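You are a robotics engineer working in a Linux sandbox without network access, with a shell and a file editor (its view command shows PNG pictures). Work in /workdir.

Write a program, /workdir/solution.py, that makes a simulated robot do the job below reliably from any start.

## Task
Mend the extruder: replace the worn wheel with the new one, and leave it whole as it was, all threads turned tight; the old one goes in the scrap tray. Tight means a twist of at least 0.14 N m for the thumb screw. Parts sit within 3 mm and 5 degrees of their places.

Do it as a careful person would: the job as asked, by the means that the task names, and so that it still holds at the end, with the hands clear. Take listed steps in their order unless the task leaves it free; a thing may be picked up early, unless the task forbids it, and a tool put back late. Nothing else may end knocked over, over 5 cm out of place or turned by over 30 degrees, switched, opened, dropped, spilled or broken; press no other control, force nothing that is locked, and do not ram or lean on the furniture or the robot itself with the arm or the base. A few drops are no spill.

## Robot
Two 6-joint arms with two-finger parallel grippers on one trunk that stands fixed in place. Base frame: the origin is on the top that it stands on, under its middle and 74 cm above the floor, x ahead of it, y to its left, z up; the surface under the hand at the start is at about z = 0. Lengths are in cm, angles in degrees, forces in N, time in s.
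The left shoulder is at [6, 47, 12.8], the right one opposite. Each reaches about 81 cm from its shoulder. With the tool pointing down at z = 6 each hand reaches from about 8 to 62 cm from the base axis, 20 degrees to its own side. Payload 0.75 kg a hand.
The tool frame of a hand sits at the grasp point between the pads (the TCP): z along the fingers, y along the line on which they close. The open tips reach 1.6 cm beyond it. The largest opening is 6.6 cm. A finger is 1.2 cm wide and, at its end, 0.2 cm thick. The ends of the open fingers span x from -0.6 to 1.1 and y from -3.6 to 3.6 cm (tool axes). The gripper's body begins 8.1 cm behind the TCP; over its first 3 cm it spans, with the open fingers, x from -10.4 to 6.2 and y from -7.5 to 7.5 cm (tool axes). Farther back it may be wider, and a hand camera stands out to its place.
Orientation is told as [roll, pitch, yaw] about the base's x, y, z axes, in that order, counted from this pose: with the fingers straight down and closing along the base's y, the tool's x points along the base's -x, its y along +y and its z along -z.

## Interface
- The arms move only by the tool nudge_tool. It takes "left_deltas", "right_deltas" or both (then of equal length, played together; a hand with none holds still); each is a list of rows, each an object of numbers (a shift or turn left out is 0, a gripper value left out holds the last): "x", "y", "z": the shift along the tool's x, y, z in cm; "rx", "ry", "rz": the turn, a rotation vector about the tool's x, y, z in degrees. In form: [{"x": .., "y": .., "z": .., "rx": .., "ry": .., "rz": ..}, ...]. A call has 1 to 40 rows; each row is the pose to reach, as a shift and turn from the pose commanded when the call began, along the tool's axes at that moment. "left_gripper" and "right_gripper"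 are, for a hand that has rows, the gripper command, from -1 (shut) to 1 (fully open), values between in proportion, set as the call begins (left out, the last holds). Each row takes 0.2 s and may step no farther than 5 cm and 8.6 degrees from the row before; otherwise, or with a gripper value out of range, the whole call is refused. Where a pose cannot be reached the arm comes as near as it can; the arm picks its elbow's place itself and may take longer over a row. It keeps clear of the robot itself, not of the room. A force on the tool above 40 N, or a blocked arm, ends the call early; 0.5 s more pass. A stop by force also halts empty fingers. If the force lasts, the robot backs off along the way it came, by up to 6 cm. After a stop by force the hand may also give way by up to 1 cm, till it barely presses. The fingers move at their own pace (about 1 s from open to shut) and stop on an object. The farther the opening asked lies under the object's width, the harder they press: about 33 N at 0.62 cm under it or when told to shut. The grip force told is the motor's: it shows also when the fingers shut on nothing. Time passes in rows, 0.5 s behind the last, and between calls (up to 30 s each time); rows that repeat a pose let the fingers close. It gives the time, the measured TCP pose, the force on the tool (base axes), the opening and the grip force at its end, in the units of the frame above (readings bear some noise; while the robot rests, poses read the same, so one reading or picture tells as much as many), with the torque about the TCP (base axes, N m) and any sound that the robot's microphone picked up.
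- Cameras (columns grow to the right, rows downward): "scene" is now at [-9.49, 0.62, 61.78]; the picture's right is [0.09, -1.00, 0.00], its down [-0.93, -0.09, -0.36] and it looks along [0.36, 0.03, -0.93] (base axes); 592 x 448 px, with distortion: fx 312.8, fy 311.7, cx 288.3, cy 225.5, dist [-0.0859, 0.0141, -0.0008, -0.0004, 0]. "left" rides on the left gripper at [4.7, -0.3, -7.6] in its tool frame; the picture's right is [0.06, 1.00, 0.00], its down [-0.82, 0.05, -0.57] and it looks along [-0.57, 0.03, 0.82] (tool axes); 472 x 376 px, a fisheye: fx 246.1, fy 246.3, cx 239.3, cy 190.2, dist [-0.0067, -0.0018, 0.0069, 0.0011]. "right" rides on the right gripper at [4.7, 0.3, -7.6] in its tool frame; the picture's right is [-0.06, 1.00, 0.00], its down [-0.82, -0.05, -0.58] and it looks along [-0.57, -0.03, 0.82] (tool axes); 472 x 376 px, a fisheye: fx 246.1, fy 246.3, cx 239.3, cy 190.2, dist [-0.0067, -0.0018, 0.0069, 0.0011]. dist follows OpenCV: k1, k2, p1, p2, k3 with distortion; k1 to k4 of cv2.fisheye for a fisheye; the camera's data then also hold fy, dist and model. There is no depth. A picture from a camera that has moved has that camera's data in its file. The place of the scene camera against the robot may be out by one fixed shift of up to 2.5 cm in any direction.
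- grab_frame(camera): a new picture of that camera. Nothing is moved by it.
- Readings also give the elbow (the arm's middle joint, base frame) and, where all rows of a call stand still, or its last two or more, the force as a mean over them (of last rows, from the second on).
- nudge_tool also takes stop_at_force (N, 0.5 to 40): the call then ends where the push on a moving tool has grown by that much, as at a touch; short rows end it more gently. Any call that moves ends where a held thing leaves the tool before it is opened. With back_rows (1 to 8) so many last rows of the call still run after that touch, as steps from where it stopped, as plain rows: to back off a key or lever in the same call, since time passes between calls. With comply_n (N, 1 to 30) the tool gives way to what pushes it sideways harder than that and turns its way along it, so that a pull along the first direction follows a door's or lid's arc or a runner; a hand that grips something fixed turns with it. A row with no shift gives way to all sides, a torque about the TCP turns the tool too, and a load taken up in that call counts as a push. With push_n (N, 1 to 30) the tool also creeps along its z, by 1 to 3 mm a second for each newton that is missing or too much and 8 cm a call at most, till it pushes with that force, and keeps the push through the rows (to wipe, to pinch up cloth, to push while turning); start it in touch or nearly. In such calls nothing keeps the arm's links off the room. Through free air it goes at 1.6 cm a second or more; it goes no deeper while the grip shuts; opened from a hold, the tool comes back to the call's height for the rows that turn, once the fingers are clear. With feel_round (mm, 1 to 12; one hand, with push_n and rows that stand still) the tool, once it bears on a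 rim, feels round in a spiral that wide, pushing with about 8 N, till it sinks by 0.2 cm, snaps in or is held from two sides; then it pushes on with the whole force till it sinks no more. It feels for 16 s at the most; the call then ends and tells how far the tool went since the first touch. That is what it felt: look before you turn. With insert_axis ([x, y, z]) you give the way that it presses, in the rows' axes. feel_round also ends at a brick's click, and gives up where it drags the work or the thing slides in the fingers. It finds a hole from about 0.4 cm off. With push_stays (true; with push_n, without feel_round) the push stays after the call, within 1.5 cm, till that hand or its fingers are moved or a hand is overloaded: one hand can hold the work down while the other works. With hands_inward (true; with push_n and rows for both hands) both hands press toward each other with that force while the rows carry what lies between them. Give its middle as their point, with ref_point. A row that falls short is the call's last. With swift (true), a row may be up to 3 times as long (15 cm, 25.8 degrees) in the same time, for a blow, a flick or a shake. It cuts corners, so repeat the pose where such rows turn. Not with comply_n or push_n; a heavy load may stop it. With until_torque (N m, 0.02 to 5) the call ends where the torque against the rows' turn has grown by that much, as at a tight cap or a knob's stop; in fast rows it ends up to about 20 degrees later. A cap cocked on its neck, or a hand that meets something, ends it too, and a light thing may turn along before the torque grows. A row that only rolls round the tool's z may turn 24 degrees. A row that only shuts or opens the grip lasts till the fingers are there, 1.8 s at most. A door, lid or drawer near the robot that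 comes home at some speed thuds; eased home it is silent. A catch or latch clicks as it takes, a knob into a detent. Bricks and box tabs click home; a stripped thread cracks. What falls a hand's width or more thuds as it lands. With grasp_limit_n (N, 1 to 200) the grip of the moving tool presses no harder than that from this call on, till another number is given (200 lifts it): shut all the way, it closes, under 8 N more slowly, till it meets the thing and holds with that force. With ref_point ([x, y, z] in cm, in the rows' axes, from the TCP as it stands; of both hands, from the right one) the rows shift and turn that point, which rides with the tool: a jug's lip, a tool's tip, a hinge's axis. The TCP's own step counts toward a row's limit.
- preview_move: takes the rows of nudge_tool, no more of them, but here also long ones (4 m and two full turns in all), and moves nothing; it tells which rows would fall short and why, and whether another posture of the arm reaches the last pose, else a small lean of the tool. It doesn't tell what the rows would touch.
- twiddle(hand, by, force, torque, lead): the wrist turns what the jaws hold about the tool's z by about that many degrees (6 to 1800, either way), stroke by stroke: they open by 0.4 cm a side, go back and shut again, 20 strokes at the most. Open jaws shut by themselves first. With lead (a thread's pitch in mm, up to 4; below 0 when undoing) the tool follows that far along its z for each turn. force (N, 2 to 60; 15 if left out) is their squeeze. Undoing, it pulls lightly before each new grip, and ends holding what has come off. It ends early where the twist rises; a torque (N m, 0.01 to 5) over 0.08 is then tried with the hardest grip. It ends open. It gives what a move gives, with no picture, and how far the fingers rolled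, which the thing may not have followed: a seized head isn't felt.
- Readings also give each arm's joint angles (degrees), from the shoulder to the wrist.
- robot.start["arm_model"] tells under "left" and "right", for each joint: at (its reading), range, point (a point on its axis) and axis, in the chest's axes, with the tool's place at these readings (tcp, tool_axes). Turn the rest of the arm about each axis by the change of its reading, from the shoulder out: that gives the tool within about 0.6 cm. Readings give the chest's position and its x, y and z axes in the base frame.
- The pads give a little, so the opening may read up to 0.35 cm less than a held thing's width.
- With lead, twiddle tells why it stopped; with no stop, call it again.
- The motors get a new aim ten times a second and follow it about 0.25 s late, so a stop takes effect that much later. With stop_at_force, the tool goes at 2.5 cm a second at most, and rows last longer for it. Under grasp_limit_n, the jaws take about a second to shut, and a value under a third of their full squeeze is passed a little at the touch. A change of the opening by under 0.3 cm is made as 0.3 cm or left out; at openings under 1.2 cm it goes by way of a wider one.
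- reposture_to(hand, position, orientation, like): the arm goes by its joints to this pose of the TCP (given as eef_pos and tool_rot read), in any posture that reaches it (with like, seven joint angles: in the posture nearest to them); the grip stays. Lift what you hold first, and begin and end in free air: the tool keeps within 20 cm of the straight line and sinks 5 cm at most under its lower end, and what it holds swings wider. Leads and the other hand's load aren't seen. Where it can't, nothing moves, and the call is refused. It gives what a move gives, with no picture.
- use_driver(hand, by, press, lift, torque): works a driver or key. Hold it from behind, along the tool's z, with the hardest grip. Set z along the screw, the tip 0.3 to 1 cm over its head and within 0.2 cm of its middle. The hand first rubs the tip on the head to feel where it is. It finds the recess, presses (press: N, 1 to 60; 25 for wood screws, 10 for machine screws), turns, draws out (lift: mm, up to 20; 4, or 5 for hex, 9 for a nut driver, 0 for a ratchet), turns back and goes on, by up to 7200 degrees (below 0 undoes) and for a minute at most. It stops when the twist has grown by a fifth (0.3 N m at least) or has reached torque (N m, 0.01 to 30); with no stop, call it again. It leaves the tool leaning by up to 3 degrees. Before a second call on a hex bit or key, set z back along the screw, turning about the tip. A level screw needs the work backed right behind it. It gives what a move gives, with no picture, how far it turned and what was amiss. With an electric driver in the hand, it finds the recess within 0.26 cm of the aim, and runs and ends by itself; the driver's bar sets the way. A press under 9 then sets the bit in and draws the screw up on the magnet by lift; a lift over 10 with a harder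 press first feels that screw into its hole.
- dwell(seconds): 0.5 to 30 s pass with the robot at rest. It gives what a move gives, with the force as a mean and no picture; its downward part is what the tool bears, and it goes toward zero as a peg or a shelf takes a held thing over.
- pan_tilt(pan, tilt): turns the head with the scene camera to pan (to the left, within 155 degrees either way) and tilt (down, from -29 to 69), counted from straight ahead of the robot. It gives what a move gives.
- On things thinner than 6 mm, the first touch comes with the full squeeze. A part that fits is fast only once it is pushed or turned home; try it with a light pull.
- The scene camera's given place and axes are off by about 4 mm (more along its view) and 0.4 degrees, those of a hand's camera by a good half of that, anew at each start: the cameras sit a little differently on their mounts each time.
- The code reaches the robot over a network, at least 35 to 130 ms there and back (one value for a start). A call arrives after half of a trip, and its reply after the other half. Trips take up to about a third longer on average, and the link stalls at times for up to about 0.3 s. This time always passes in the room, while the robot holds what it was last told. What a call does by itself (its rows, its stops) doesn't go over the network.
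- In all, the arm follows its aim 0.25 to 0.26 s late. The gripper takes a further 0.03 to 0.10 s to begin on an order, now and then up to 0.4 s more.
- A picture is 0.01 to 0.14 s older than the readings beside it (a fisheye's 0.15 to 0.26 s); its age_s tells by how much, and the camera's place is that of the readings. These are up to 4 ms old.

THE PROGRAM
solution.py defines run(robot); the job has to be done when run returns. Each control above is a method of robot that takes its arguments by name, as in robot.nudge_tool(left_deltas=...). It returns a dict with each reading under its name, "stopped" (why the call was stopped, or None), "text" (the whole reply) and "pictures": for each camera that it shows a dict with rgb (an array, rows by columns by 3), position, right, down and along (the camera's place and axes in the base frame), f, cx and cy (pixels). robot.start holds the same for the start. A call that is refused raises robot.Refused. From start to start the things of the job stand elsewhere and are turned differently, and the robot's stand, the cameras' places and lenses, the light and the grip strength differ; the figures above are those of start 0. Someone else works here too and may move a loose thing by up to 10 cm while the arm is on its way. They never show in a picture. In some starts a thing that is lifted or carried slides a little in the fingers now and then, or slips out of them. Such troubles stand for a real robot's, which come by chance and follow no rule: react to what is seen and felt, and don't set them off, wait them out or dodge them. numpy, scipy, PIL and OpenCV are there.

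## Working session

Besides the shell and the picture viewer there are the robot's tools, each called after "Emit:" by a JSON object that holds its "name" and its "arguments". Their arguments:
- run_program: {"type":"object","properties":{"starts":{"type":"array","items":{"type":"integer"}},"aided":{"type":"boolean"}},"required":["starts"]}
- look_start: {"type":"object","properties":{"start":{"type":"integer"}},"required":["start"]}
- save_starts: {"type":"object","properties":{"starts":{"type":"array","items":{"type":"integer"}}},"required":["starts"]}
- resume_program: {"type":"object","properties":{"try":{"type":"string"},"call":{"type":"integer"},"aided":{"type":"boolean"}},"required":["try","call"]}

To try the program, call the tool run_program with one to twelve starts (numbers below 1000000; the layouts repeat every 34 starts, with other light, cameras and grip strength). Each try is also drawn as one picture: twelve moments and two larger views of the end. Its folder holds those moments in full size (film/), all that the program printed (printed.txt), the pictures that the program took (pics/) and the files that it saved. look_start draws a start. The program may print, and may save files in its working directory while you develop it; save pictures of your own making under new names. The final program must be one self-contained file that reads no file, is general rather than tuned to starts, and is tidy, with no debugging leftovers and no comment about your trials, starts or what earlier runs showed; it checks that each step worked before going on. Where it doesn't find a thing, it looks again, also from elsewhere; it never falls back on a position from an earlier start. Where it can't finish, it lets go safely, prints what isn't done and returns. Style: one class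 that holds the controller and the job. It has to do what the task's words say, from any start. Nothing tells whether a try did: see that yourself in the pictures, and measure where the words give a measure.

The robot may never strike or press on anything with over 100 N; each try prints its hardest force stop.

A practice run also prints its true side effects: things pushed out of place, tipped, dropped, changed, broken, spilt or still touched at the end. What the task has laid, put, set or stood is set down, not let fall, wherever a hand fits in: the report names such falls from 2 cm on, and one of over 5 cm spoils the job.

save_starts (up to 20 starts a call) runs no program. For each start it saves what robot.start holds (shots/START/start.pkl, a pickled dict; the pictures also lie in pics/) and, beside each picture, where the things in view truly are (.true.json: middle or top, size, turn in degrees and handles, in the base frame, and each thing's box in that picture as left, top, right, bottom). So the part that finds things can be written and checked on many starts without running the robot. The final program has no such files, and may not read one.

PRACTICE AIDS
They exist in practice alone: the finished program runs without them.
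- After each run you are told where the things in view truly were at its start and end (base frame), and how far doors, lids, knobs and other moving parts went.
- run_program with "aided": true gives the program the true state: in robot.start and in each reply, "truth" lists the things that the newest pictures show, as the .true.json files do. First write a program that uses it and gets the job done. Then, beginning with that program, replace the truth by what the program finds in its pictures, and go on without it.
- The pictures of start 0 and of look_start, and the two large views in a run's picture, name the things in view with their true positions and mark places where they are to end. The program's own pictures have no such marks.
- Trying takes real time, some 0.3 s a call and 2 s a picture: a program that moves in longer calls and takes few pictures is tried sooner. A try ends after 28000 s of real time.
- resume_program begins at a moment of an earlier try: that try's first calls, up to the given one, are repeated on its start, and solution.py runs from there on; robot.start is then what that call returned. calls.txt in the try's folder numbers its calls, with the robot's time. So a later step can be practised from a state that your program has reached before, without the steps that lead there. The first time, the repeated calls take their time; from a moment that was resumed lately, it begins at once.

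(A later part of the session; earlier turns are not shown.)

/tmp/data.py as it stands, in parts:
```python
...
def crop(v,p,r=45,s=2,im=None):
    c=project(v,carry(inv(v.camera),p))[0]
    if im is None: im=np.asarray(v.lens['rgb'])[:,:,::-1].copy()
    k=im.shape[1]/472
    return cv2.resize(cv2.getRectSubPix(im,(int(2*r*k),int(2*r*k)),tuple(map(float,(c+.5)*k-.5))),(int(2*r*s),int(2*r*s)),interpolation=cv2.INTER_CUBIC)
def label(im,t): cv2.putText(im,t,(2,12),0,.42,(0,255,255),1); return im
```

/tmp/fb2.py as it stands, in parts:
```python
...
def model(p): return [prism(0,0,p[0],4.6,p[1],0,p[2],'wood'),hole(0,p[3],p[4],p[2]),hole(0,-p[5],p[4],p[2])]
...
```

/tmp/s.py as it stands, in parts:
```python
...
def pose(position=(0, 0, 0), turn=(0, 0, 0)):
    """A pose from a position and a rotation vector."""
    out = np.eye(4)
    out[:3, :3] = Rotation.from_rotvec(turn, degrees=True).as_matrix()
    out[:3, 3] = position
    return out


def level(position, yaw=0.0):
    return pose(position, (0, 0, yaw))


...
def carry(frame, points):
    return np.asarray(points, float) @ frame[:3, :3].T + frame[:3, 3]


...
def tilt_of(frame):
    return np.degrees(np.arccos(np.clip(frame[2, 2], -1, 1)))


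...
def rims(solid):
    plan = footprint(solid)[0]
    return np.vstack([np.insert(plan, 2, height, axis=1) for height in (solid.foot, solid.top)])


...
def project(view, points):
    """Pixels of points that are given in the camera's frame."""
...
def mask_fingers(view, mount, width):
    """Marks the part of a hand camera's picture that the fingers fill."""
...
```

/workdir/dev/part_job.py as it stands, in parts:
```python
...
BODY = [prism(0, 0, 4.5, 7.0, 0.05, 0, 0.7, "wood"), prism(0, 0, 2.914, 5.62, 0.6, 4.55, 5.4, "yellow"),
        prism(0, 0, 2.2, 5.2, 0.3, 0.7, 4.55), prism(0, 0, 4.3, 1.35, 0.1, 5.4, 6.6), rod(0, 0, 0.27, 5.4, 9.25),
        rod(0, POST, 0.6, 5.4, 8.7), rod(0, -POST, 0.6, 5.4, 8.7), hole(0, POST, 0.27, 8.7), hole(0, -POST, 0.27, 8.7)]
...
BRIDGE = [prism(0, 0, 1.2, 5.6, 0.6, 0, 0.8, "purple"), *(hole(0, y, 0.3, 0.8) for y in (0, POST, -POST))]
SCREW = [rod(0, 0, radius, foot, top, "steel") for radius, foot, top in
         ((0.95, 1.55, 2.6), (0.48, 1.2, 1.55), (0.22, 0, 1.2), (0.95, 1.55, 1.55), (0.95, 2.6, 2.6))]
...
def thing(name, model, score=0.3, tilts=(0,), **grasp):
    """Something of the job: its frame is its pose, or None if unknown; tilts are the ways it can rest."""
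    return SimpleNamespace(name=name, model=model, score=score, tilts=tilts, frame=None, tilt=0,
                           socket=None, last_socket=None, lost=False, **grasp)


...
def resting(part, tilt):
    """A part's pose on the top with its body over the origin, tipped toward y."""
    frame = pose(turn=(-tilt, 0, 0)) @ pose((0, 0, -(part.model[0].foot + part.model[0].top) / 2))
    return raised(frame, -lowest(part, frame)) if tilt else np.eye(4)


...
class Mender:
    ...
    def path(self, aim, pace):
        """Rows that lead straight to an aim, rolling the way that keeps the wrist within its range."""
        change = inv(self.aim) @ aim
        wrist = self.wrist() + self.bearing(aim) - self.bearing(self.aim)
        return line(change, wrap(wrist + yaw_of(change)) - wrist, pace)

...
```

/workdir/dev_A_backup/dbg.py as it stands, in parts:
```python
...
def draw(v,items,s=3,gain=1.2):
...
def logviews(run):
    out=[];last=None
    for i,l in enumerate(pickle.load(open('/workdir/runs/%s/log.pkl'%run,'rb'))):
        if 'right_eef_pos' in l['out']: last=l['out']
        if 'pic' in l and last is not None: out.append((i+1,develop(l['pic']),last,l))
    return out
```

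```bash
cd /workdir && awk '/===== fit the left screw/,0' runs/037_start2/detail.txt | grep -v "  step" | cut -c1-190 | sed -n 91,135p | grep -v -E "stroke|nip"; echo; echo START4; awk '/===== fit the left screw/,0' runs/037_start4/detail.txt | grep -v -E "  step|stroke|nip" | cut -c1-190 | head -60
```

```text
 780   863 orient extruder [-0.7   4.48 14.8 ] err [-0.39  0.6  -0.81 -3.53  2.19 -0.65] fit 0.99 96 load [-0.59  4.58 11.55] TRUE [-0.7  4.8 13.2] -129.0 29 bridge TRUE [0.  0.  8.7] -90.0 
 780   863 refine left screw [-0.67  4.58 11.51] -0.9 0.22 11 in hand [ 1.08 -0.11  3.1 ] was [ 1.07 -0.19  3.07] TRUE [-0.7  4.8 13.2] -129.0 29
 783   865 orient extruder [-0.24  4.43 13.57] err [-0.4   0.7  -0.92 -3.24  2.2  -1.04] fit 0.97 87 load [-0.06  4.66 10.33] TRUE [-0.2  4.7 12.1] -130.0 27 bridge TRUE [0.  0.  8.7] -90.0 
 783   865 refine left screw [-0.2   4.66 10.64] 0.2 0.40 19 in hand [ 0.95 -0.06  2.79] was [ 1.07 -0.19  3.07] TRUE [-0.2  4.7 12.1] -130.0 27
 787   869 press -> 8.92 floor 9.15
 790   872 press -> 8.83 floor 8.30
 791   873 TEXT ['heard: thud']
 791   873 let go left screw [0.  4.6 8.6]
 791   873 ===== tighten the right screw
 794   876 orient extruder [ 0.56 -4.57 15.62] err [-0.47  0.24 -0.22 -4.59  1.14 -0.24] fit 0.96 233
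 797   878 orient extruder [-0.09 -4.68 12.35] err [-0.39  0.32 -0.52 -4.74  1.62 -0.17] fit 0.96 210
 886   978 ===== tighten the left screw
 891   983 orient extruder [-0.38  4.52 16.28] err [-0.03 -0.02 -0.07 -4.6   1.28  0.36] fit 0.97 147
 894   986 orient extruder [-0.01  4.63 11.98] err [ 0.03  0.23 -0.44 -4.63  1.52  0.29] fit 0.98 129
 903   996 TROUBLE the fingers missed the head of the left screw
 909  1005 orient extruder [ 0.17  0.24 15.64] err [-0.21 -0.03  0.01 -4.62  1.14  0.08] fit 0.95 233
 909  1005 locate left screw
 910  1005 sight left screw 0.07 [-4.79 -0.76  0.  ] TRUE (array([-0.2,  8.7,  1. ]), 179.0, 90) (array([ 0. , -4.6,  9.6]), -6.0, 0)
 912  1007 sight left screw 0.15 [17.46 38.7   0.  ] TRUE (array([-0.2,  8.7,  1. ]), 179.0, 90) (array([ 0. , -4.6,  9.6]), -6.0, 0)
 916  1012 sight left screw 0.43 [0.07 8.41 0.  ] TRUE [-0.2  8.7  1. ] 179.0 90
 917  1012 choose [9.14 3.8  7.  ] yaw 150 axis [ 0.  0. -1.] cost 9.0 crowd 0.0 strain 0.0 36 options 0.0 s
 922  1018 sight left screw 0.57 [0.27 8.41 0.  ] TRUE [-0.2  8.7  1. ] 179.0 90
 922  1018 study left screw True 90 [ 0.2  10.13  0.94] TRUE [-0.2  8.7  1. ] 179.0 90
 922  1018 located left screw 90 [ 0.2  10.13  0.94] 
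 923  1018 choose [12.72  1.83  2.04] yaw 90 axis [-0.  0. -1.] cost 45.0 crowd 1.3 strain 0.0 8 options 0.0 s
 928  1026 sight left screw 0.51 [0.07 8.21 0.  ] TRUE [-0.2  8.7  1. ] 179.0 90
 930  1028 refine left screw [ 0.18 10.01  0.94] -0.4 0.69 11 in hand [-1.33 -0.11  6.36] was [-1.6  -0.02  6.36] TRUE [-0.2  8.7  1. ] 179.0 90
 936  1033 refine left screw [ 0.18 10.01  0.94] -0.4 0.00 0 in hand [-1.83  0.06  2.99] was [-1.83  0.06  2.99] TRUE [-0.2  8.7  1. ] 179.0 90
 936  1033 TROUBLE the left screw is not where it was
 941  1038 orient extruder [ 0.01  0.49 15.31] err [-0.23  0.24 -0.43 -4.65  1.36  0.13] fit 0.96 252
 941  1038 locate left screw
 942  1038 sight left screw 0.06 [17.06 37.9   0.  ] TRUE (array([-0.2,  8.7,  1. ]), 179.0, 90) (array([ 0. , -4.6,  9.6]), -6.0, 0)
 944  1040 sight left screw 0.21 [18.05 37.09  0.  ] TRUE (array([-0.2,  8.7,  1. ]), 179.0, 90) (array([ 0. , -4.6,  9.6]), -6.0, 0)
 948  1045 sight left screw 0.41 [-0.13  8.61  0.  ] TRUE [-0.2  8.7  1. ] 179.0 90
 949  1045 choose [8.94 4.   7.  ] yaw 150 axis [ 0.  0. -1.] cost 9.0 crowd 0.0 strain 0.1 36 options 0.0 s
 954  1052 sight left screw 0.54 [0.27 8.61 0.  ] TRUE [-0.2  8.7  1. ] 179.0 90
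 954  1052 study left screw True 90 [ 0.27 10.22  0.94] TRUE [-0.2  8.7  1. ] 179.0 90
 954  1052 located left screw 90 [ 0.27 10.22  0.94] 
 955  1052 choose [12.79  1.92  2.04] yaw 90 axis [-0.  0. -1.] cost 45.0 crowd 1.4 strain 0.0 8 options 0.0 s

START4
 444   532 ===== fit the left screw
 447   535 orient screw block [ 0.58 -1.94 16.13] err [-1.05 -0.16  0.2  -0.5   1.84 -1.66] fit 0.94 153
 449   536 orient screw block [ 0.15 -1.77  7.09] err [-1.3   0.19 -0.12 -0.19  1.97 -2.22] fit 1.00 143
 452   540 close left screw 1.83 33.3 moved [-0.   -0.03 -0.07] F [-0.22  0.2   4.42]
 455   542 choose [11.18 -1.25 12.48] yaw 90 axis [-0. -0. -1.] cost 0.0 crowd 0.0 strain 0.0 2 options 0.0 s
 457   545 DROP left screw [  4.33 -12.6   13.2 ]
 458   547 TEXT ['heard: thud']
 459   548 TROUBLE injected slip
 462   551 orient extruder [-0.83  0.1  16.37] err [ 0.45 -0.   -0.03 -0.57  2.12 -0.07] fit 0.94 214
 462   551 locate left screw
 463   551 sight left screw 0.20 [-1.63 41.54  0.  ] TRUE (array([ -2.6, -14.9,   0.8]), 3.0, 63) (array([ 0. , -4.6,  9.9]), 26.0, 0)
 465   553 sight left screw 0.22 [-1.23 41.94  0.  ] TRUE (array([ -2.6, -14.9,   0.8]), 3.0, 63) (array([ 0. , -4.6,  9.9]), 26.0, 0)
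 469   558 sight left screw 0.74 [ -2.64 -14.45   0.  ] TRUE [ -2.6 -14.9   0.8] 3.0 63
 470   558 choose [  8.6 -16.6   7. ] yaw 90 axis [ 0.  0. -1.] cost 7.0 crowd 0.0 strain 0.0 36 options 0.0 s
 475   567 sight left screw 0.55 [ -2.85 -15.05   0.  ] TRUE [ -2.6 -14.9   0.8] 3.0 63
 475   567 study left screw True 63 [ -1.55 -14.88   0.19] TRUE [ -2.6 -14.9   0.8] 3.0 63
 475   567 located left screw 63 [ -1.55 -14.88   0.19] 
 476   567 choose [  7.01 -21.5    1.75] yaw -170 axis [ 0.63  0.11 -0.77] cost 14.8 crowd 0.1 strain 0.0 8 options 0.0 s
 481   576 sight left screw 0.50 [ -2.65 -15.25   0.  ] TRUE [ -2.6 -14.9   0.8] 3.0 63
 483   578 refine left screw [ -0.59 -14.83   0.19] 99.3 0.20 16 in hand [-2.04  0.38  6.94] was [-2.24  0.44  6.78] TRUE [ -2.6 -14.9   0.8] 3.0 63
 487   582 refine left screw [ -0.61 -14.76   0.19] 101.0 0.22 17 in hand [-0.26  0.    4.72] was [-0.25  0.08  4.73] TRUE [ -2.6 -14.9   0.8] 3.0 63
 495   590 press -> -0.39 floor -4.00
 497   591 refine left screw [ -0.53 -14.71   0.29] 102.0 0.14 10 in hand [1.2  0.18 3.09] was [1.13 0.21 3.03] TRUE [ -2.6 -14.9   0.8] 3.0 63
 500   593 refine left screw [ -0.6  -14.83   0.29] 100.8 0.15 11 in hand [0.97 0.15 2.93] was [1.04 0.05 2.99] TRUE [ -2.6 -14.9   0.8] 3.0 63
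 502   596 close left screw 1.8 32.6 moved [-0.01  0.02  0.  ] F [ 1.31 -2.06  0.53]
 503   596 refine left screw [ -0.5  -14.78   0.29] 100.8 0.20 9 in hand [1.04 0.02 3.11] was [0.96 0.05 3.04] TRUE [ -2.6 -14.9   0.8] 2.0 63
 504   596 choose [11.18 -1.81 12.77] yaw 90 axis [ 0.    0.39 -0.92] cost 0.0 crowd 0.0 strain 0.0 2 options 0.0 s
 509   604 orient extruder [-0.01  4.58 14.92] err [ 0.41  0.47 -0.83 -0.45  2.98 -0.34] fit 0.99 94 load [-0.04  4.76 11.64] TRUE [ 0.   5.3 12.3] -94.0 2 bridge TRUE [0.  0.  8.7] -90.0 0
 509   604 refine left screw [-0.06  4.78 12.59] -0.2 0.58 28 in hand [0.67 0.04 2.25] was [1.04 0.02 3.11] TRUE [ 0.   5.3 12.3] -94.0 2
 511   605 orient extruder [ 0.03  4.37 13.77] err [ 0.32  0.17 -0.25 -0.11  2.17 -0.63] fit 1.00 90 load [ 0.    4.63 10.49] TRUE [ 0.1  5.1 11.2] -94.0 2 bridge TRUE [0.  0.  8.7] -90.0 0
 511   605 refine left screw [-0.01  4.63 11.44] -0.4 0.51 25 in hand [0.67 0.03 2.25] was [1.04 0.02 3.11] TRUE [ 0.1  5.1 11.2] -94.0 2
 517   612 press -> 8.95 floor 9.15
 520   615 press -> 8.79 floor 8.30
 521   616 let go left screw [0.  4.6 8.6]
 521   616 ===== tighten the right screw
 524   618 orient extruder [ 0.06 -4.79 15.78] err [ 0.35  0.11 -0.2  -0.46  2.14 -0.18] fit 0.98 240
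 528   622 orient extruder [-0.02 -4.69 11.93] err [ 0.49  0.08 -0.15 -0.51  2.1  -0.01] fit 0.98 207
 627   734 ===== tighten the left screw
 632   740 orient extruder [ 0.32  4.24 16.38] err [ 0.37  0.08 -0.11 -0.48  2.19 -0.09] fit 0.97 154
 635   742 orient extruder [-0.07  4.67 12.07] err [ 0.41  0.27 -0.46 -0.56  2.42 -0.06] fit 0.97 129
 694   813 TROUBLE the fingers missed the head of the left screw
 700   822 orient extruder [-0.05  0.07 15.5 ] err [ 0.33 -0.08  0.15 -0.46  1.85 -0.16] fit 0.99 242
 702   824 orient extruder [-0.02  4.47 16.3 ] err [ 0.42  0.26 -0.4  -0.56  2.47  0.02] fit 0.97 151
 705   826 orient extruder [-0.13  4.56 12.08] err [ 0.45  0.16 -0.34 -0.64  2.28 -0.08] fit 0.98 130
 713   836 TROUBLE the fingers missed the head of the left screw
 719   845 orient extruder [-0.08  0.11 15.43] err [ 0.37  0.02 -0.03 -0.44  2.03 -0.14] fit 0.99 240
 721   846 orient extruder [-0.03  4.54 16.28] err [ 0.38  0.39 -0.63 -0.5   2.56 -0.02] fit 0.95 148
 724   849 orient extruder [-0.13  4.47 12.06] err [ 0.41  0.25 -0.41 -0.58  2.33 -0.1 ] fit 0.98 133
 758   889 TROUBLE the fingers missed the head of the left screw
 764   895 orient extruder [-0.02  0.02 15.51] err [ 0.37 -0.06  0.07 -0.44  1.93 -0.17] fit 0.98 238
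 766   896 orient extruder [-0.15  4.45 16.28] err [ 0.34  0.08 -0.14 -0.46  2.21 -0.04] fit 0.97 152
 769   898 orient extruder [-0.05  4.65 11.95] err [ 0.44  0.3  -0.5  -0.55  2.48 -0.06] fit 0.99 131
 775   906 TROUBLE the fingers missed the head of the left screw
 781   916 orient extruder [ 0.09  0.03 15.49] err [ 0.35 -0.05  0.02 -0.47  2.01 -0.1 ] fit 0.99 241
 783   917 orient extruder [ 0.16  4.22 16.31] err [ 0.34 -0.02  0.08 -0.46  1.97 -0.1 ] fit 0.99 159
 787   920 orient extruder [-0.18  4.65 11.96] err [ 0.46  0.34 -0.48 -0.61  2.4  -0.06] fit 0.99 132
 793   928 TROUBLE the fingers missed the head of the left screw
 793   928 ===== take the hand away
```

```bash
cd /workdir && cat /tmp/data.py | head -60; cat dev/dbg.py
```

```text
import sys,json,glob,os; sys.path.insert(0,'/workdir/dev')
from dbg import *
from part_job import *
def targets():
    for run in sorted(os.listdir('/workdir/runs')):
        if run[:3]!='033': continue
        for i,v,o,l in logviews(run):
            if 'target' in l:
                mask_fingers(v,l['mount'],o['right_gripper_width']); v.camera=l['tool']@l['mount']
                t,lean,h=l['target']; p=carry(l['extruder'],np.array(t['centre'])-(12,-6,0))
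                yield run[9:],i,v,l,t,lean,h,p
def helds(runs='03[24]'):
    for run in sorted(glob.glob('/workdir/runs/%s_*'%runs)):
        run=os.path.basename(run)
        for i,v,o,l in logviews(run):
            if l['held'] and l['args']['camera']=='right':
                mask_fingers(v,l['mount'],o['right_gripper_width']); v.camera=l['tool']@l['mount']
                yield run,i,v,l
def crop(v,p,r=45,s=2,im=None):
    c=project(v,carry(inv(v.camera),p))[0]
    if im is None: im=np.asarray(v.lens['rgb'])[:,:,::-1].copy()
    k=im.shape[1]/472
    return cv2.resize(cv2.getRectSubPix(im,(int(2*r*k),int(2*r*k)),tuple(map(float,(c+.5)*k-.5))),(int(2*r*s),int(2*r*s)),interpolation=cv2.INTER_CUBIC)
def label(im,t): cv2.putText(im,t,(2,12),0,.42,(0,255,255),1); return im
import cv2,numpy as np,pickle,sys
sys.path.insert(0,'/workdir/dev')
from part_vision import *
from mont import mont
np.set_printoptions(precision=2,suppress=True,linewidth=170)
def draw(v,items,s=3,gain=1.2):
    im=cv2.resize(np.asarray(v.lens['rgb'])[:,:,::-1],None,fx=s,fy=s,interpolation=cv2.INTER_CUBIC)
    im=(255*(im/255.)**(1/gain)).astype(np.uint8)
    b=cv2.resize(v.blind,None,fx=s,fy=s)>.5; im[b]=im[b]*.8+(40,0,0)
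    for it in items:
        model,frame=it[:2]
        pts,pixel,normal,st=silhouette(v,model,frame,it[2] if len(it)>2 else ())
        if len(pts)<2: continue
        offset,good=find_edges(v,pixel,normal,st,2)
        for p,n,o,g in zip(pixel,normal,offset,good):
            q=lambda a:tuple(int(round(t)) for t in (a+.5)*s-.5)
            c=g and abs(o)<1
            cv2.circle(im,q(p),1,(0,255,0) if c else ((0,0,255) if g else (255,0,0)),-1)
            if g and not c: cv2.line(im,q(p),q(p+n*o),(0,0,255),1)
    return im
def readpose(o,h='right'):
    T=pose(o[h+'_eef_pos']); T[:3,:3]=Rotation.from_euler('xyz',o[h+'_tool_rot'],degrees=True).as_matrix(); return T@DOWN
def logviews(run):
    out=[];last=None
    for i,l in enumerate(pickle.load(open('/workdir/runs/%s/log.pkl'%run,'rb'))):
        if 'right_eef_pos' in l['out']: last=l['out']
        if 'pic' in l and last is not None: out.append((i+1,develop(l['pic']),last,l))
    return out
```

```bash
cd /workdir && cat > /tmp/v1.py <<'E'
import sys; sys.path.insert(0,'/tmp')
from data import *
ims=[]
for run,want in (('037_start2',(531,550,571,590,783)),('037_start4',(511,))):
  for i,v,o,l in logviews(run):
    if i in want:
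        mask_fingers(v,l['mount'],o['right_gripper_width']); v.camera=l['tool']@l['mount']
        F=l['tool']@l['in_hand']
        im=draw(v,[(SCREW,inv(v.camera)@F)],s=4,gain=1.3)
        ims.append(label(crop(v,carry(F,(0,0,1.4)),50,4,im),'%s %d'%(run[4:],i)))
cv2.imwrite('/tmp/m.png',np.vstack([np.hstack(ims[:3]),np.hstack(ims[3:6])]))
E
python3 /tmp/v1.py
```

```text
(no output)
```

View /tmp/m.png

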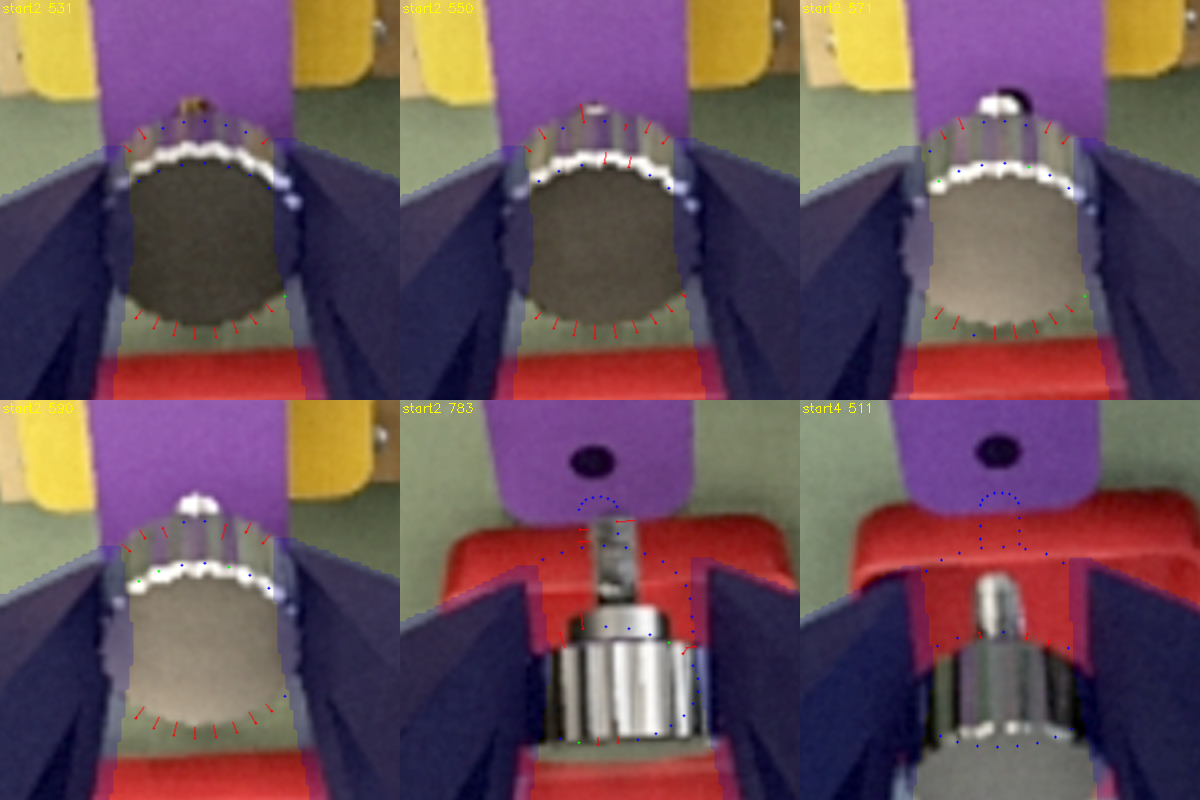

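```bash
cd /workdir && grep -v -E "  step|stroke|nip|orient|refine" runs/037_start5/detail.txt | cut -c1-170 | sed -n 6,40p; echo ...; awk '/===== fit the bridge/,/===== fit the left/' runs/037_start5/detail.txt | grep -v -E "  step|stroke|nip|orient|refine" | cut -c1-170 | head -40
```

```text
  18    26 sight new wheel 0.91 [-6.06 -9.59  0.  ] TRUE [-5.9 -9.6  0. ] 112.0 0
  18    26 ===== take out the right screw
  77   130 close right screw 1.85 32.9 moved [ 0.04  0.02 -0.01] F [-0.45  0.32  5.  ]
  80   133 choose [ 18.22 -21.88   4.79] yaw 90 axis [-0.  0. -1.] cost 0.0 crowd 0.0 strain 0.0 2 options 0.0 s
  82   135 DROP right screw [  4.67 -13.28  13.17]
  83   137 TEXT ['heard: thud']
  84   139 TROUBLE injected slip
  87   141 locate right screw
  88   141 sight right screw 0.33 [-1.06 42.01  0.  ] TRUE (array([0. , 4.6, 9.6]), -90.0, 0) (array([ 4.3, -9.9,  1.3]), -31.0, 180)
  90   144 sight right screw 0.50 [ 4.14 -9.39  0.  ] TRUE [ 4.3 -9.9  1.3] -31.0 180
  91   144 choose [ 20.06 -13.6    7.  ] yaw 30 axis [ 0.  0. -1.] cost 9.0 crowd 0.0 strain 0.0 36 options 0.0 s
  96   151 sight right screw 0.91 [ 4.14 -9.99  0.  ] TRUE [ 4.3 -9.9  1.3] -31.0 180
  96   151 study right screw True 180 [ 4.14 -9.99  2.6 ] TRUE [ 4.3 -9.9  1.3] -31.0 180
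  96   151 located right screw 180 [ 4.14 -9.99  2.6 ] 
  96   151 ===== take out the left screw
 153   252 close left screw 1.85 33.4 moved [-0.04 -0.04 -0.11] F [0.7  5.98 0.71]
 157   255 choose [ 18.22 -26.67   4.67] yaw 90 axis [ 0.  0. -1.] cost 0.0 crowd 0.0 strain 0.0 2 options 0.0 s
 172   271 press -> 1.17 floor 1.45
 175   274 press -> 0.51 floor 0.30
 176   275 let go left screw [  5.73 -20.79   0.6 ]
 176   275 ===== take off the bridge
 184   284 close bridge 2.27 32.9 moved [-0.01 -0.03 -0.11] F [-0.32  0.52  4.55]
 187   287 choose [22.01 -1.7   1.73] yaw 90 axis [-0. -0. -1.] cost 5.2 crowd 0.0 strain 0.0 1040 options 0.0 s
 196   298 press -> 0.04 floor -1.30
 197   299 let go bridge [9.62 4.36 0.03]
 197   299 ===== take off the gear
 207   310 close gear 1.68 32.9 moved [ 0.1  -0.01 -0.01] F [-0.22 -0.92  5.15]
 211   313 choose [ 10.03 -21.67   2.34] yaw 90 axis [-0. -0. -1.] cost 8.0 crowd 0.0 strain 0.0 1040 options 0.0 s
 220   325 press -> -0.00 floor -1.30
 221   326 let go gear [ -2.42 -15.59  -0.01]
 221   326 ===== put the worn wheel in the tray
 233   340 close worn wheel 1.34 33.0 moved [ 0.03  0.02 -0.09] F [-0.43 -3.1  -0.2 ]
 241   347 choose [12.8  13.71  2.81] yaw 90 axis [ 0.    0.5  -0.87] cost 7.5 crowd 0.0 strain 0.2 108 options 0.0 s
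 251   359 press -> -0.03 floor -1.30
 252   361 let go worn wheel [ 0.23 20.64  0.66]
...
 353   458 ===== fit the bridge
 354   458 choose [22.   -1.7   1.75] yaw 90 axis [ 0.  0. -1.] cost 0.0 crowd 0.1 strain 0.0 10 options 0.0 s
 357   461 sight bridge 0.99 [9.74 4.61 0.  ] TRUE [9.6 4.4 0. ] -90.0 0
 367   472 press -> -0.20 floor -2.65
 374   478 close bridge 2.27 33.4 moved [ 0.01 -0.1   0.02] F [ 1.76  5.   -0.4 ]
 376   478 choose [12.46 -5.96 10.9 ] yaw 90 axis [-0.  0. -1.] cost 0.0 crowd 0.0 strain 0.0 2 options 0.0 s
 388   492 press -> 8.73 floor 8.85
 389   493 press -> 8.73 floor 8.40
 390   494 let go bridge [-0.   0.   8.7]
 390   494 ===== fit the right screw
 391   494 choose [ 16.93 -16.77   1.71] yaw -60 axis [-0.17  0.3  -0.94] cost 85.0 crowd 0.2 strain 0.0 96 options 0.1 s
 396   503 sight right screw 0.94 [ 4.14 -9.79  0.  ] TRUE [ 4.3 -9.9  1.3] -31.0 180
 406   513 press -> -0.12 floor -4.00
 414   521 close right screw 1.85 33.3 moved [0.11 0.13 0.  ] F [-0.63 -1.28  0.85]
 417   521 choose [  1.95 -25.41   1.7 ] yaw 90 axis [-0.   -0.35 -0.94] cost 101.2 crowd 0.0 strain 0.0 4160 options 1.1 s
 430   547 press -> 0.05 floor -1.30
 431   548 let go right screw [-10.52 -19.64   2.64]
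 432   548 choose [  2. -22.   7.] yaw 90 axis [ 0.  0. -1.] cost 7.0 crowd 0.0 strain 0.0 36 options 0.0 s
 436   552 sight right screw 0.89 [-10.67 -19.79   0.  ] TRUE [-10.5 -19.6   1.3] 119.0 180
 436   552 study right screw True 180 [-10.54 -19.67   2.6 ] TRUE [-10.5 -19.6   1.3] 119.0 180
 437   552 choose [  1.92 -24.95   1.47] yaw 90 axis [ 0.   -0.64 -0.77] cost 70.0 crowd 0.0 strain 0.0 96 options 0.0 s
 440   557 sight right screw 0.97 [-10.67 -19.39   0.  ] TRUE [-10.5 -19.6   1.3] 119.0 180
 451   568 press -> -0.07 floor -4.00
 455   571 close right screw 1.85 33.4 moved [-0.05 -0.05  0.02] F [-0.08  3.29 -0.73]
 458   571 choose [  9.12 -21.95   1.84] yaw 0 axis [ 0.77  0.   -0.64] cost 59.0 crowd 0.0 strain 0.0 6240 options 0.6 s
 469   594 press -> 0.04 floor -1.30
 470   595 let go right screw [ -4.47 -15.73   0.98]
 471   595 choose [  7.93 -18.     7.  ] yaw 90 axis [ 0.  0. -1.] cost 7.0 crowd 0.0 strain 0.0 36 options 0.0 s
 477   606 sight right screw 0.73 [ -2.46 -15.59   0.  ] TRUE [ -3.  -15.5   1. ] 90.0 90
 477   606 study right screw True 63 [ -3.73 -15.55   0.19] TRUE [ -3.  -15.5   1. ] 90.0 90
 478   606 choose [ 11.45 -21.76   1.75] yaw -0 axis [-0.64  0.   -0.77] cost 14.5 crowd 0.0 strain 0.0 8 options 0.0 s
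 483   615 sight right screw 0.68 [ -2.66 -15.39   0.  ] TRUE [ -3.  -15.5   1. ] 90.0 90
 496   628 press -> -0.33 floor -4.00
 502   633 close right screw 1.87 33.4 moved [-0.03 -0.02 -0.02] F [0.64 0.5  1.91]
 504   633 choose [ 12.66 -10.91  12.67] yaw 90 axis [-0.01  0.39 -0.92] cost 0.0 crowd 0.0 strain 0.0 2 options 0.0 s
 522   655 press -> 9.09 floor 9.15
 525   658 press -> 8.95 floor 8.30
 525   658 TROUBLE the right screw does not go down to its seat
 531   662 choose [ 12.66 -10.91  12.67] yaw 90 axis [-0.01  0.39 -0.92] cost 0.0 crowd 0.0 strain 0.0 2 options 0.0 s
 543   674 press -> 8.93 floor 9.15
```

```bash
cd /workdir && cat > /tmp/lying.py <<'E'
import sys; sys.path.insert(0,'/tmp')
from data import *
def cases():
    for run in ('037_start2','037_start4','037_start5'):
        tr=None
        for i,v,o,l in logviews(run):
            if l['args']['camera']!='right' or l['mount'] is None: continue
            T=[t for t in l['out'].get('truth',[]) if t['name']=='thumb screw' and t['centre'][2]<1.5 and 40<t['tilt']<120]
            if not T: continue
            t=T[0]; mask_fingers(v,l['mount'],o['right_gripper_width']); v.camera=l['tool']@l['mount']
            p=carry(l['extruder'],np.array(t['centre'])-(12,-6,0))
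            if np.linalg.norm(p-v.camera[:3,3])<22: yield run[4:],i,v,l,t,p
if __name__=='__main__':
    C=list(cases()); print([(c[0],c[1],c[4]['tilt']) for c in C])
    ims=[]
    for r,i,v,l,t,p in C:
        if (r,i) in [('start2',745),('start2',751),('start2',755),('start2',770),('start2',922),('start4',475),('start4',481),('start4',487),('start4',500),('start5',477)]:
            a=crop(v,p,50,2.4); b=crop(v,p,50,2.4,np.uint8(255*np.dstack([v.maps['steel']*(1-v.blind)]*3)))
            ims.append(np.vstack([label(a,'%s %d t%d'%(r,i,t['tilt'])),b]))
    cv2.imwrite('/tmp/m.png',np.vstack([np.hstack(ims[:5]),np.hstack(ims[5:10])]))
E
python3 /tmp/lying.py
```

```text
[('start2', 745, 90), ('start2', 753, 90), ('start2', 755, 90), ('start2', 764, 90), ('start2', 770, 90), ('start2', 774, 90), ('start2', 894, 90), ('start2', 922, 90), ('start2', 930, 90), ('start2', 936, 90), ('start2', 954, 90), ('start2', 962, 90), ('start2', 964, 90), ('start2', 982, 90), ('start2', 990, 90), ('start2', 994, 90), ('start2', 1011, 90), ('start2', 1019, 90), ('start2', 1021, 90), ('start4', 475, 63), ('start4', 483, 63), ('start4', 487, 63), ('start4', 497, 63), ('start4', 500, 63), ('start4', 503, 63), ('start5', 477, 90), ('start5', 485, 90), ('start5', 488, 90), ('start5', 498, 90), ('start5', 501, 90), ('start5', 503, 90)]Traceback (most recent call last):
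  File "/tmp/lying.py", line 20, in <module>
    cv2.imwrite('/tmp/m.png',np.vstack([np.hstack(ims[:5]),np.hstack(ims[5:10])]))
                             ~~~~~~~~~^^^^^^^^^^^^^^^^^^^^^^^^^^^^^^^^^^^^^^^^^^^
    return _nx.concatenate(arrs, 0, dtype=dtype, casting=casting)
           ~~~~~~~~~~~~~~~^^^^^^^^^^^^^^^^^^^^^^^^^^^^^^^^^^^^^^^
ValueError: all the input array dimensions except for the concatenation axis must match exactly, but along dimension 1, the array at index 0 has size 1200 and the array at index 1 has size 720
```

View /tmp/m.png

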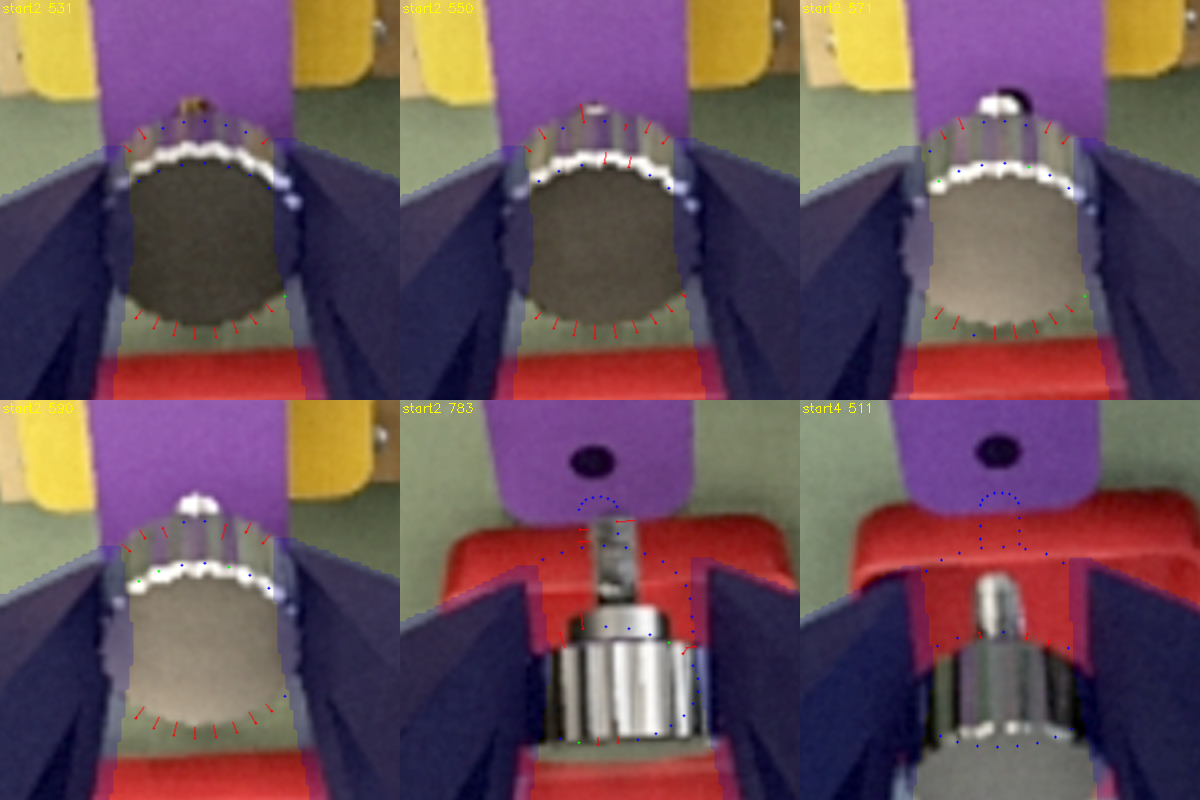

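```bash
cd /workdir && sed -i "s/('start2',751)/('start2',753)/; s/('start4',481)/('start4',483)/" /tmp/lying.py && python3 /tmp/lying.py >/dev/null && echo ok
```

```text
ok
```

View /tmp/m.png

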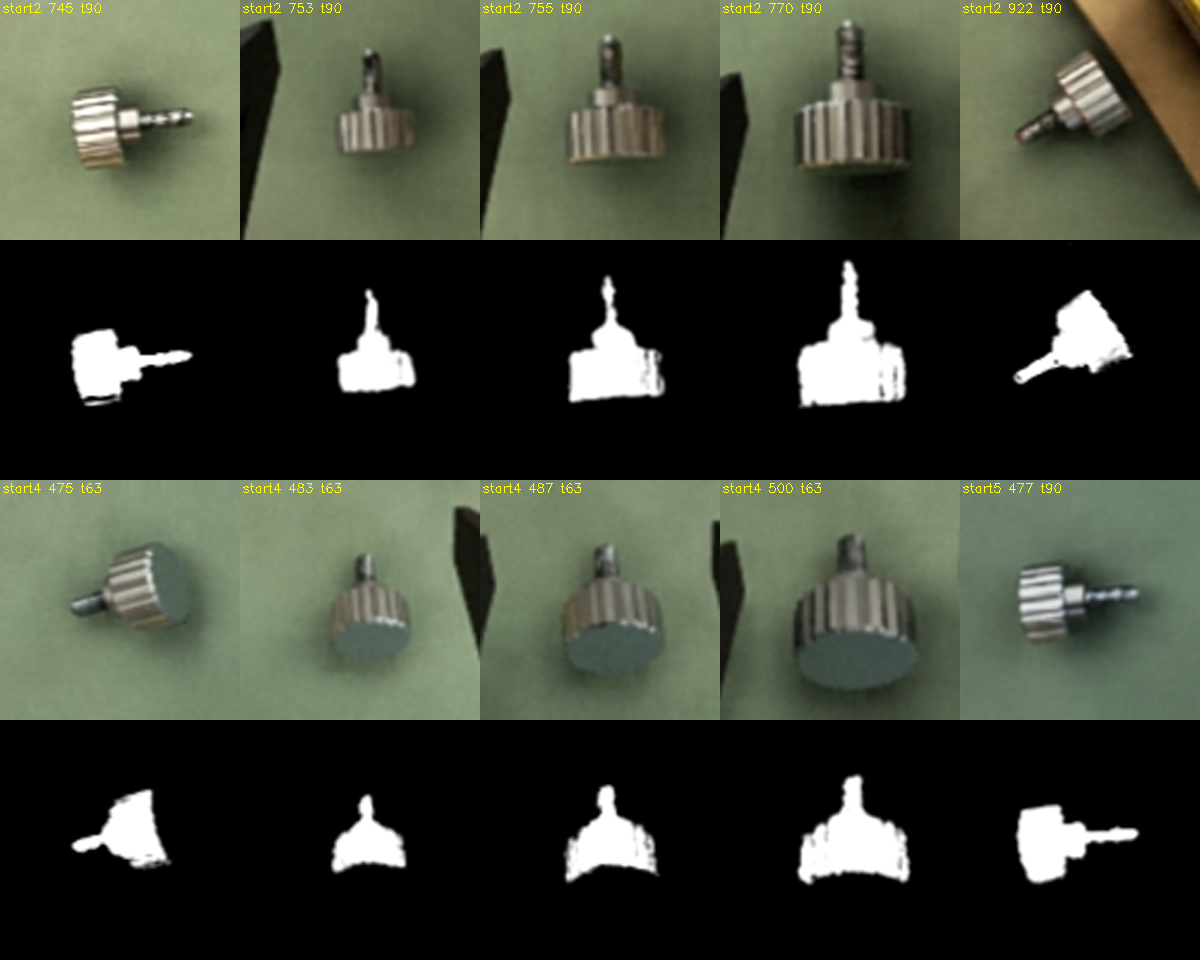

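```bash
cd /workdir && cat > /tmp/t_match.py <<'E'
import sys,time; sys.path.insert(0,'/tmp')
from lying import *
import part_job as M
part=thing('s',SCREW)
def match2(view, model, frame, thin=1.0):
    local = inv(view.camera) @ frame
    stencil = np.zeros_like(view.blind)
    for solid in model:
        outline = cv2.convexHull(np.int32(16 * project(view, carry(local, rims(solid)))))
        if solid.top > solid.foot:
            cv2.fillConvexPoly(stencil, outline, 1, shift=4)
        elif inv(local)[2, 3] > solid.top >= model[0].top and (solid.stuff == "dark" or tilt_of(frame) > 30):
            cv2.fillConvexPoly(stencil, outline, 0, shift=4)
    stencil=cv2.erode(stencil,np.ones((3,3)),iterations=1)*thin+stencil*(1-thin)
    body=carry(frame, (model[0].foot+model[0].top)/2 * UP)
    pixels = project(view, carry(inv(view.camera), body + 0.1 * np.eye(3, 3, -1)))
    r=int(26*np.linalg.norm(pixels[1]-pixels[0]))
    stencil=cv2.getRectSubPix(cv2.GaussianBlur(stencil, (0, 0), 1.0),(2*r,2*r),pixels[0])
    image=cv2.getRectSubPix(view.maps[model[0].stuff] * (1 - view.blind),(2*r+60,2*r+60),pixels[0])
    misses = cv2.matchTemplate(image, stencil, cv2.TM_CCORR_NORMED)
    _,most,_,at = cv2.minMaxLoc(misses)
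    shift = 0.1 * np.linalg.solve((pixels[1:] - pixels[0]).T, np.array(at) - 30)
    return most, pose((*shift, 0)) @ frame
for r,i,v,l,t,p in cases():
    if i>935: continue
    row=[]
    for f in (match,lambda *a:match2(*a,0),lambda *a:match2(*a,.6)):
        res={}
        for tilt in (0,63,90,180):
            res[tilt]=max((f(v,SCREW,level((*p[:2],0),y)@resting(part,tilt)) for y in range(0,360,10 if tilt%180 else 360)),key=lambda a:a[0])
        b=max(res,key=lambda k:res[k][0]); c=carry(res[t['tilt']][1],(0,0,1.3))-p
        row.append('%s %s d %+.1f %+.1f'%(' '.join('%.2f'%res[k][0] for k in res),'ok ' if b==t['tilt'] else 'BAD',*c[:2]))
    print(r,i,t['tilt'],' | '.join(row))
E
python3 /tmp/t_match.py
```

```text
start2 745 90 0.57 0.76 0.72 0.68 BAD d -0.3 +0.1 | 0.77 0.89 0.88 0.83 BAD d -0.3 +0.1 | 0.80 0.90 0.92 0.86 ok  d -0.3 +0.1
start2 753 90 0.59 0.81 0.84 0.69 ok  d -0.4 +0.4 | 0.79 0.90 0.95 0.83 ok  d -0.4 +0.4 | 0.82 0.89 0.97 0.85 ok  d -0.4 +0.4
start2 755 90 0.58 0.79 0.84 0.70 ok  d -0.4 +0.3 | 0.78 0.89 0.94 0.84 ok  d -0.4 +0.3 | 0.80 0.87 0.95 0.85 ok  d -0.4 +0.2
start2 764 90 0.55 0.69 0.83 0.69 ok  d -0.4 +0.2 | 0.76 0.85 0.94 0.84 ok  d -0.4 +0.2 | 0.78 0.86 0.95 0.85 ok  d -0.4 +0.2
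start2 770 90 0.55 0.71 0.86 0.70 ok  d -0.4 +0.2 | 0.76 0.85 0.95 0.83 ok  d -0.4 +0.2 | 0.77 0.85 0.96 0.85 ok  d -0.4 +0.2
start2 774 90 0.45 0.64 0.70 0.57 ok  d -0.3 +0.2 | 0.69 0.82 0.87 0.77 ok  d -0.3 +0.2 | 0.70 0.84 0.89 0.79 ok  d -0.3 +0.2
start2 894 90 0.06 0.13 0.12 0.06 BAD d +1.7 +1.5 | 0.24 0.38 0.39 0.26 ok  d +1.7 +1.5 | 0.25 0.41 0.40 0.27 BAD d +1.7 +1.5
start2 922 90 0.62 0.76 0.88 0.72 ok  d +0.4 +0.1 | 0.80 0.88 0.96 0.86 ok  d +0.4 +0.1 | 0.83 0.86 0.96 0.88 ok  d +0.4 +0.1
start2 930 90 0.21 0.39 0.33 0.25 BAD d +0.3 +0.6 | 0.46 0.61 0.58 0.50 BAD d +0.3 +0.6 | 0.48 0.64 0.61 0.52 BAD d +0.3 +0.6
start4 475 63 0.52 0.83 0.67 0.59 ok  d -0.1 -0.2 | 0.75 0.94 0.87 0.79 ok  d -0.1 -0.2 | 0.77 0.95 0.92 0.82 ok  d -0.1 -0.2
start4 483 63 0.49 0.86 0.64 0.57 ok  d +0.0 -0.2 | 0.73 0.96 0.86 0.78 ok  d -0.0 -0.2 | 0.75 0.96 0.90 0.80 ok  d -0.0 -0.2
start4 487 63 0.45 0.86 0.64 0.55 ok  d +0.0 -0.2 | 0.70 0.95 0.84 0.76 ok  d -0.0 -0.2 | 0.72 0.95 0.88 0.78 ok  d -0.0 -0.2
start4 497 63 0.44 0.87 0.65 0.57 ok  d +0.1 -0.2 | 0.68 0.95 0.84 0.77 ok  d +0.0 -0.2 | 0.70 0.95 0.87 0.78 ok  d +0.0 -0.2
start4 500 63 0.44 0.86 0.64 0.57 ok  d +0.0 -0.2 | 0.68 0.95 0.84 0.77 ok  d +0.0 -0.2 | 0.70 0.95 0.87 0.79 ok  d +0.0 -0.2
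start4 503 63 0.38 0.76 0.56 0.51 ok  d +0.1 -0.2 | 0.63 0.90 0.78 0.74 ok  d +0.0 -0.2 | 0.65 0.91 0.81 0.76 ok  d +0.0 -0.2
start5 477 90 0.60 0.80 0.77 0.72 BAD d +0.0 -0.0 | 0.79 0.91 0.92 0.85 ok  d +0.0 -0.0 | 0.81 0.92 0.95 0.87 ok  d +0.0 -0.0
start5 485 90 0.57 0.73 0.85 0.65 ok  d -0.2 -0.0 | 0.78 0.86 0.96 0.82 ok  d -0.1 -0.0 | 0.80 0.85 0.97 0.84 ok  d -0.1 -0.0
start5 488 90 0.54 0.80 0.83 0.68 ok  d -0.2 -0.0 | 0.75 0.89 0.94 0.83 ok  d -0.1 -0.0 | 0.77 0.87 0.97 0.84 ok  d -0.1 -0.0
start5 498 90 0.54 0.72 0.85 0.70 ok  d -0.2 -0.1 | 0.75 0.85 0.95 0.83 ok  d -0.1 -0.1 | 0.76 0.84 0.96 0.84 ok  d -0.1 -0.1
start5 501 90 0.51 0.69 0.80 0.66 ok  d -0.1 -0.0 | 0.74 0.84 0.92 0.82 ok  d -0.1 -0.0 | 0.75 0.85 0.94 0.84 ok  d -0.1 -0.0
start5 503 90 0.48 0.68 0.76 0.61 ok  d -0.1 -0.1 | 0.70 0.85 0.90 0.78 ok  d -0.0 -0.1 | 0.72 0.85 0.92 0.80 ok  d -0.0 -0.1
```

```bash
cd /workdir && cat > /tmp/t_hand.py <<'E'
import sys; sys.path.insert(0,'/tmp')
from data import *
from collections import defaultdict
R=defaultdict(list)
for run in sorted(glob.glob('/workdir/runs/03[467]_*')):
    run=os.path.basename(run); seen=set()
    for i,v,o,l in logviews(run):
        if not l['held'] or l['args']['camera']!='right': continue
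        F=l['tool']@l['in_hand']; loc=inv(l['extruder'])@F
        if not(9.8<loc[2,3]<10.9 and abs(loc[0,3])<.6 and abs(loc[1,3])<5.2) or l['held'] in seen or l['held']=='worn wheel': continue
        seen.add(l['held'])
        name={'gear':'reduction gear','bridge':'extruder bridge'}.get(l['held'],'thumb screw' if 'screw' in l['held'] else l['held'])
        mask_fingers(v,l['mount'],o['right_gripper_width']); v.camera=l['tool']@l['mount']
        T=[t for t in l['out']['truth'] if t['name']==name]
        if not T: continue
        t=min(T,key=lambda t:np.linalg.norm(np.array(t['centre'])-(12,-6,0)-loc[:3,3]))
        if t['tilt']>4 or tilt_of(DOWN@l['in_hand'])>8: continue
        H=[(m,inv(v.camera)@l['extruder']) for m in [BODY]]
        if name=='thumb screw': H.append((BRIDGE,inv(v.camera)@l['extruder']@pose((0,0,8.7))))
        e=fit(v,BODY,inv(v.camera)@l['extruder'],inv(v.camera)@l['tool'],(1,1,1,3,3,3),10,[(SCREW,inv(v.camera)@F)]+H[1:])
        cam=l['extruder']@inv(e.frame); tool=cam@inv(l['mount'])
        true=carry(inv(tool)@l['extruder'],np.array(t['centre'])-(12,-6,t['size'][2]/2))
        row=[*true,*l['in_hand'][:3,3]]
        if name=='thumb screw':
            loc=inv(l['mount'])@l['in_hand']
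            for sp in ((.1,.15,.1,0,0,0),(.1,.15,.0,0,0,0)):
                r=fit(v,SCREW,loc,loc,sp,8); row+=[*(l['mount']@r.frame)[:3,3]]
        R[name].append(row)
for n,rows in R.items():
    A=np.array(rows); print(n,len(A),'true mean',A[:,:3].mean(0),'sd',A[:,:3].std(0))
    for k in range(3,A.shape[1],3):
        D=A[:,:3]-A[:,k:k+3]; print('   true-est',D.mean(0),D.std(0),'max',np.abs(D-D.mean(0)).max(0))
E
python3 /tmp/t_hand.py
```

```text
new wheel 19 true mean [ 0.24 -0.01  2.31] sd [0.07 0.03 0.11]
   true-est [-0.04 -0.01  0.07] [0.06 0.05 0.07] max [0.11 0.09 0.14]
reduction gear 20 true mean [ 0.28 -0.    2.53] sd [0.12 0.03 0.15]
   true-est [-0.06 -0.    0.11] [0.06 0.03 0.1 ] max [0.13 0.04 0.17]
extruder bridge 21 true mean [0.33 0.   1.77] sd [0.08 0.03 0.13]
   true-est [0.06 0.01 0.02] [0.03 0.03 0.05] max [0.06 0.06 0.12]
thumb screw 38 true mean [0.29 0.   3.14] sd [0.09 0.03 0.14]
   true-est [-0.02  0.01  0.06] [0.07 0.06 0.07] max [0.17 0.11 0.24]
   true-est [-0.05  0.    0.04] [0.05 0.03 0.08] max [0.13 0.07 0.21]
   true-est [-0.06  0.    0.06] [0.06 0.03 0.07] max [0.13 0.06 0.24]
```

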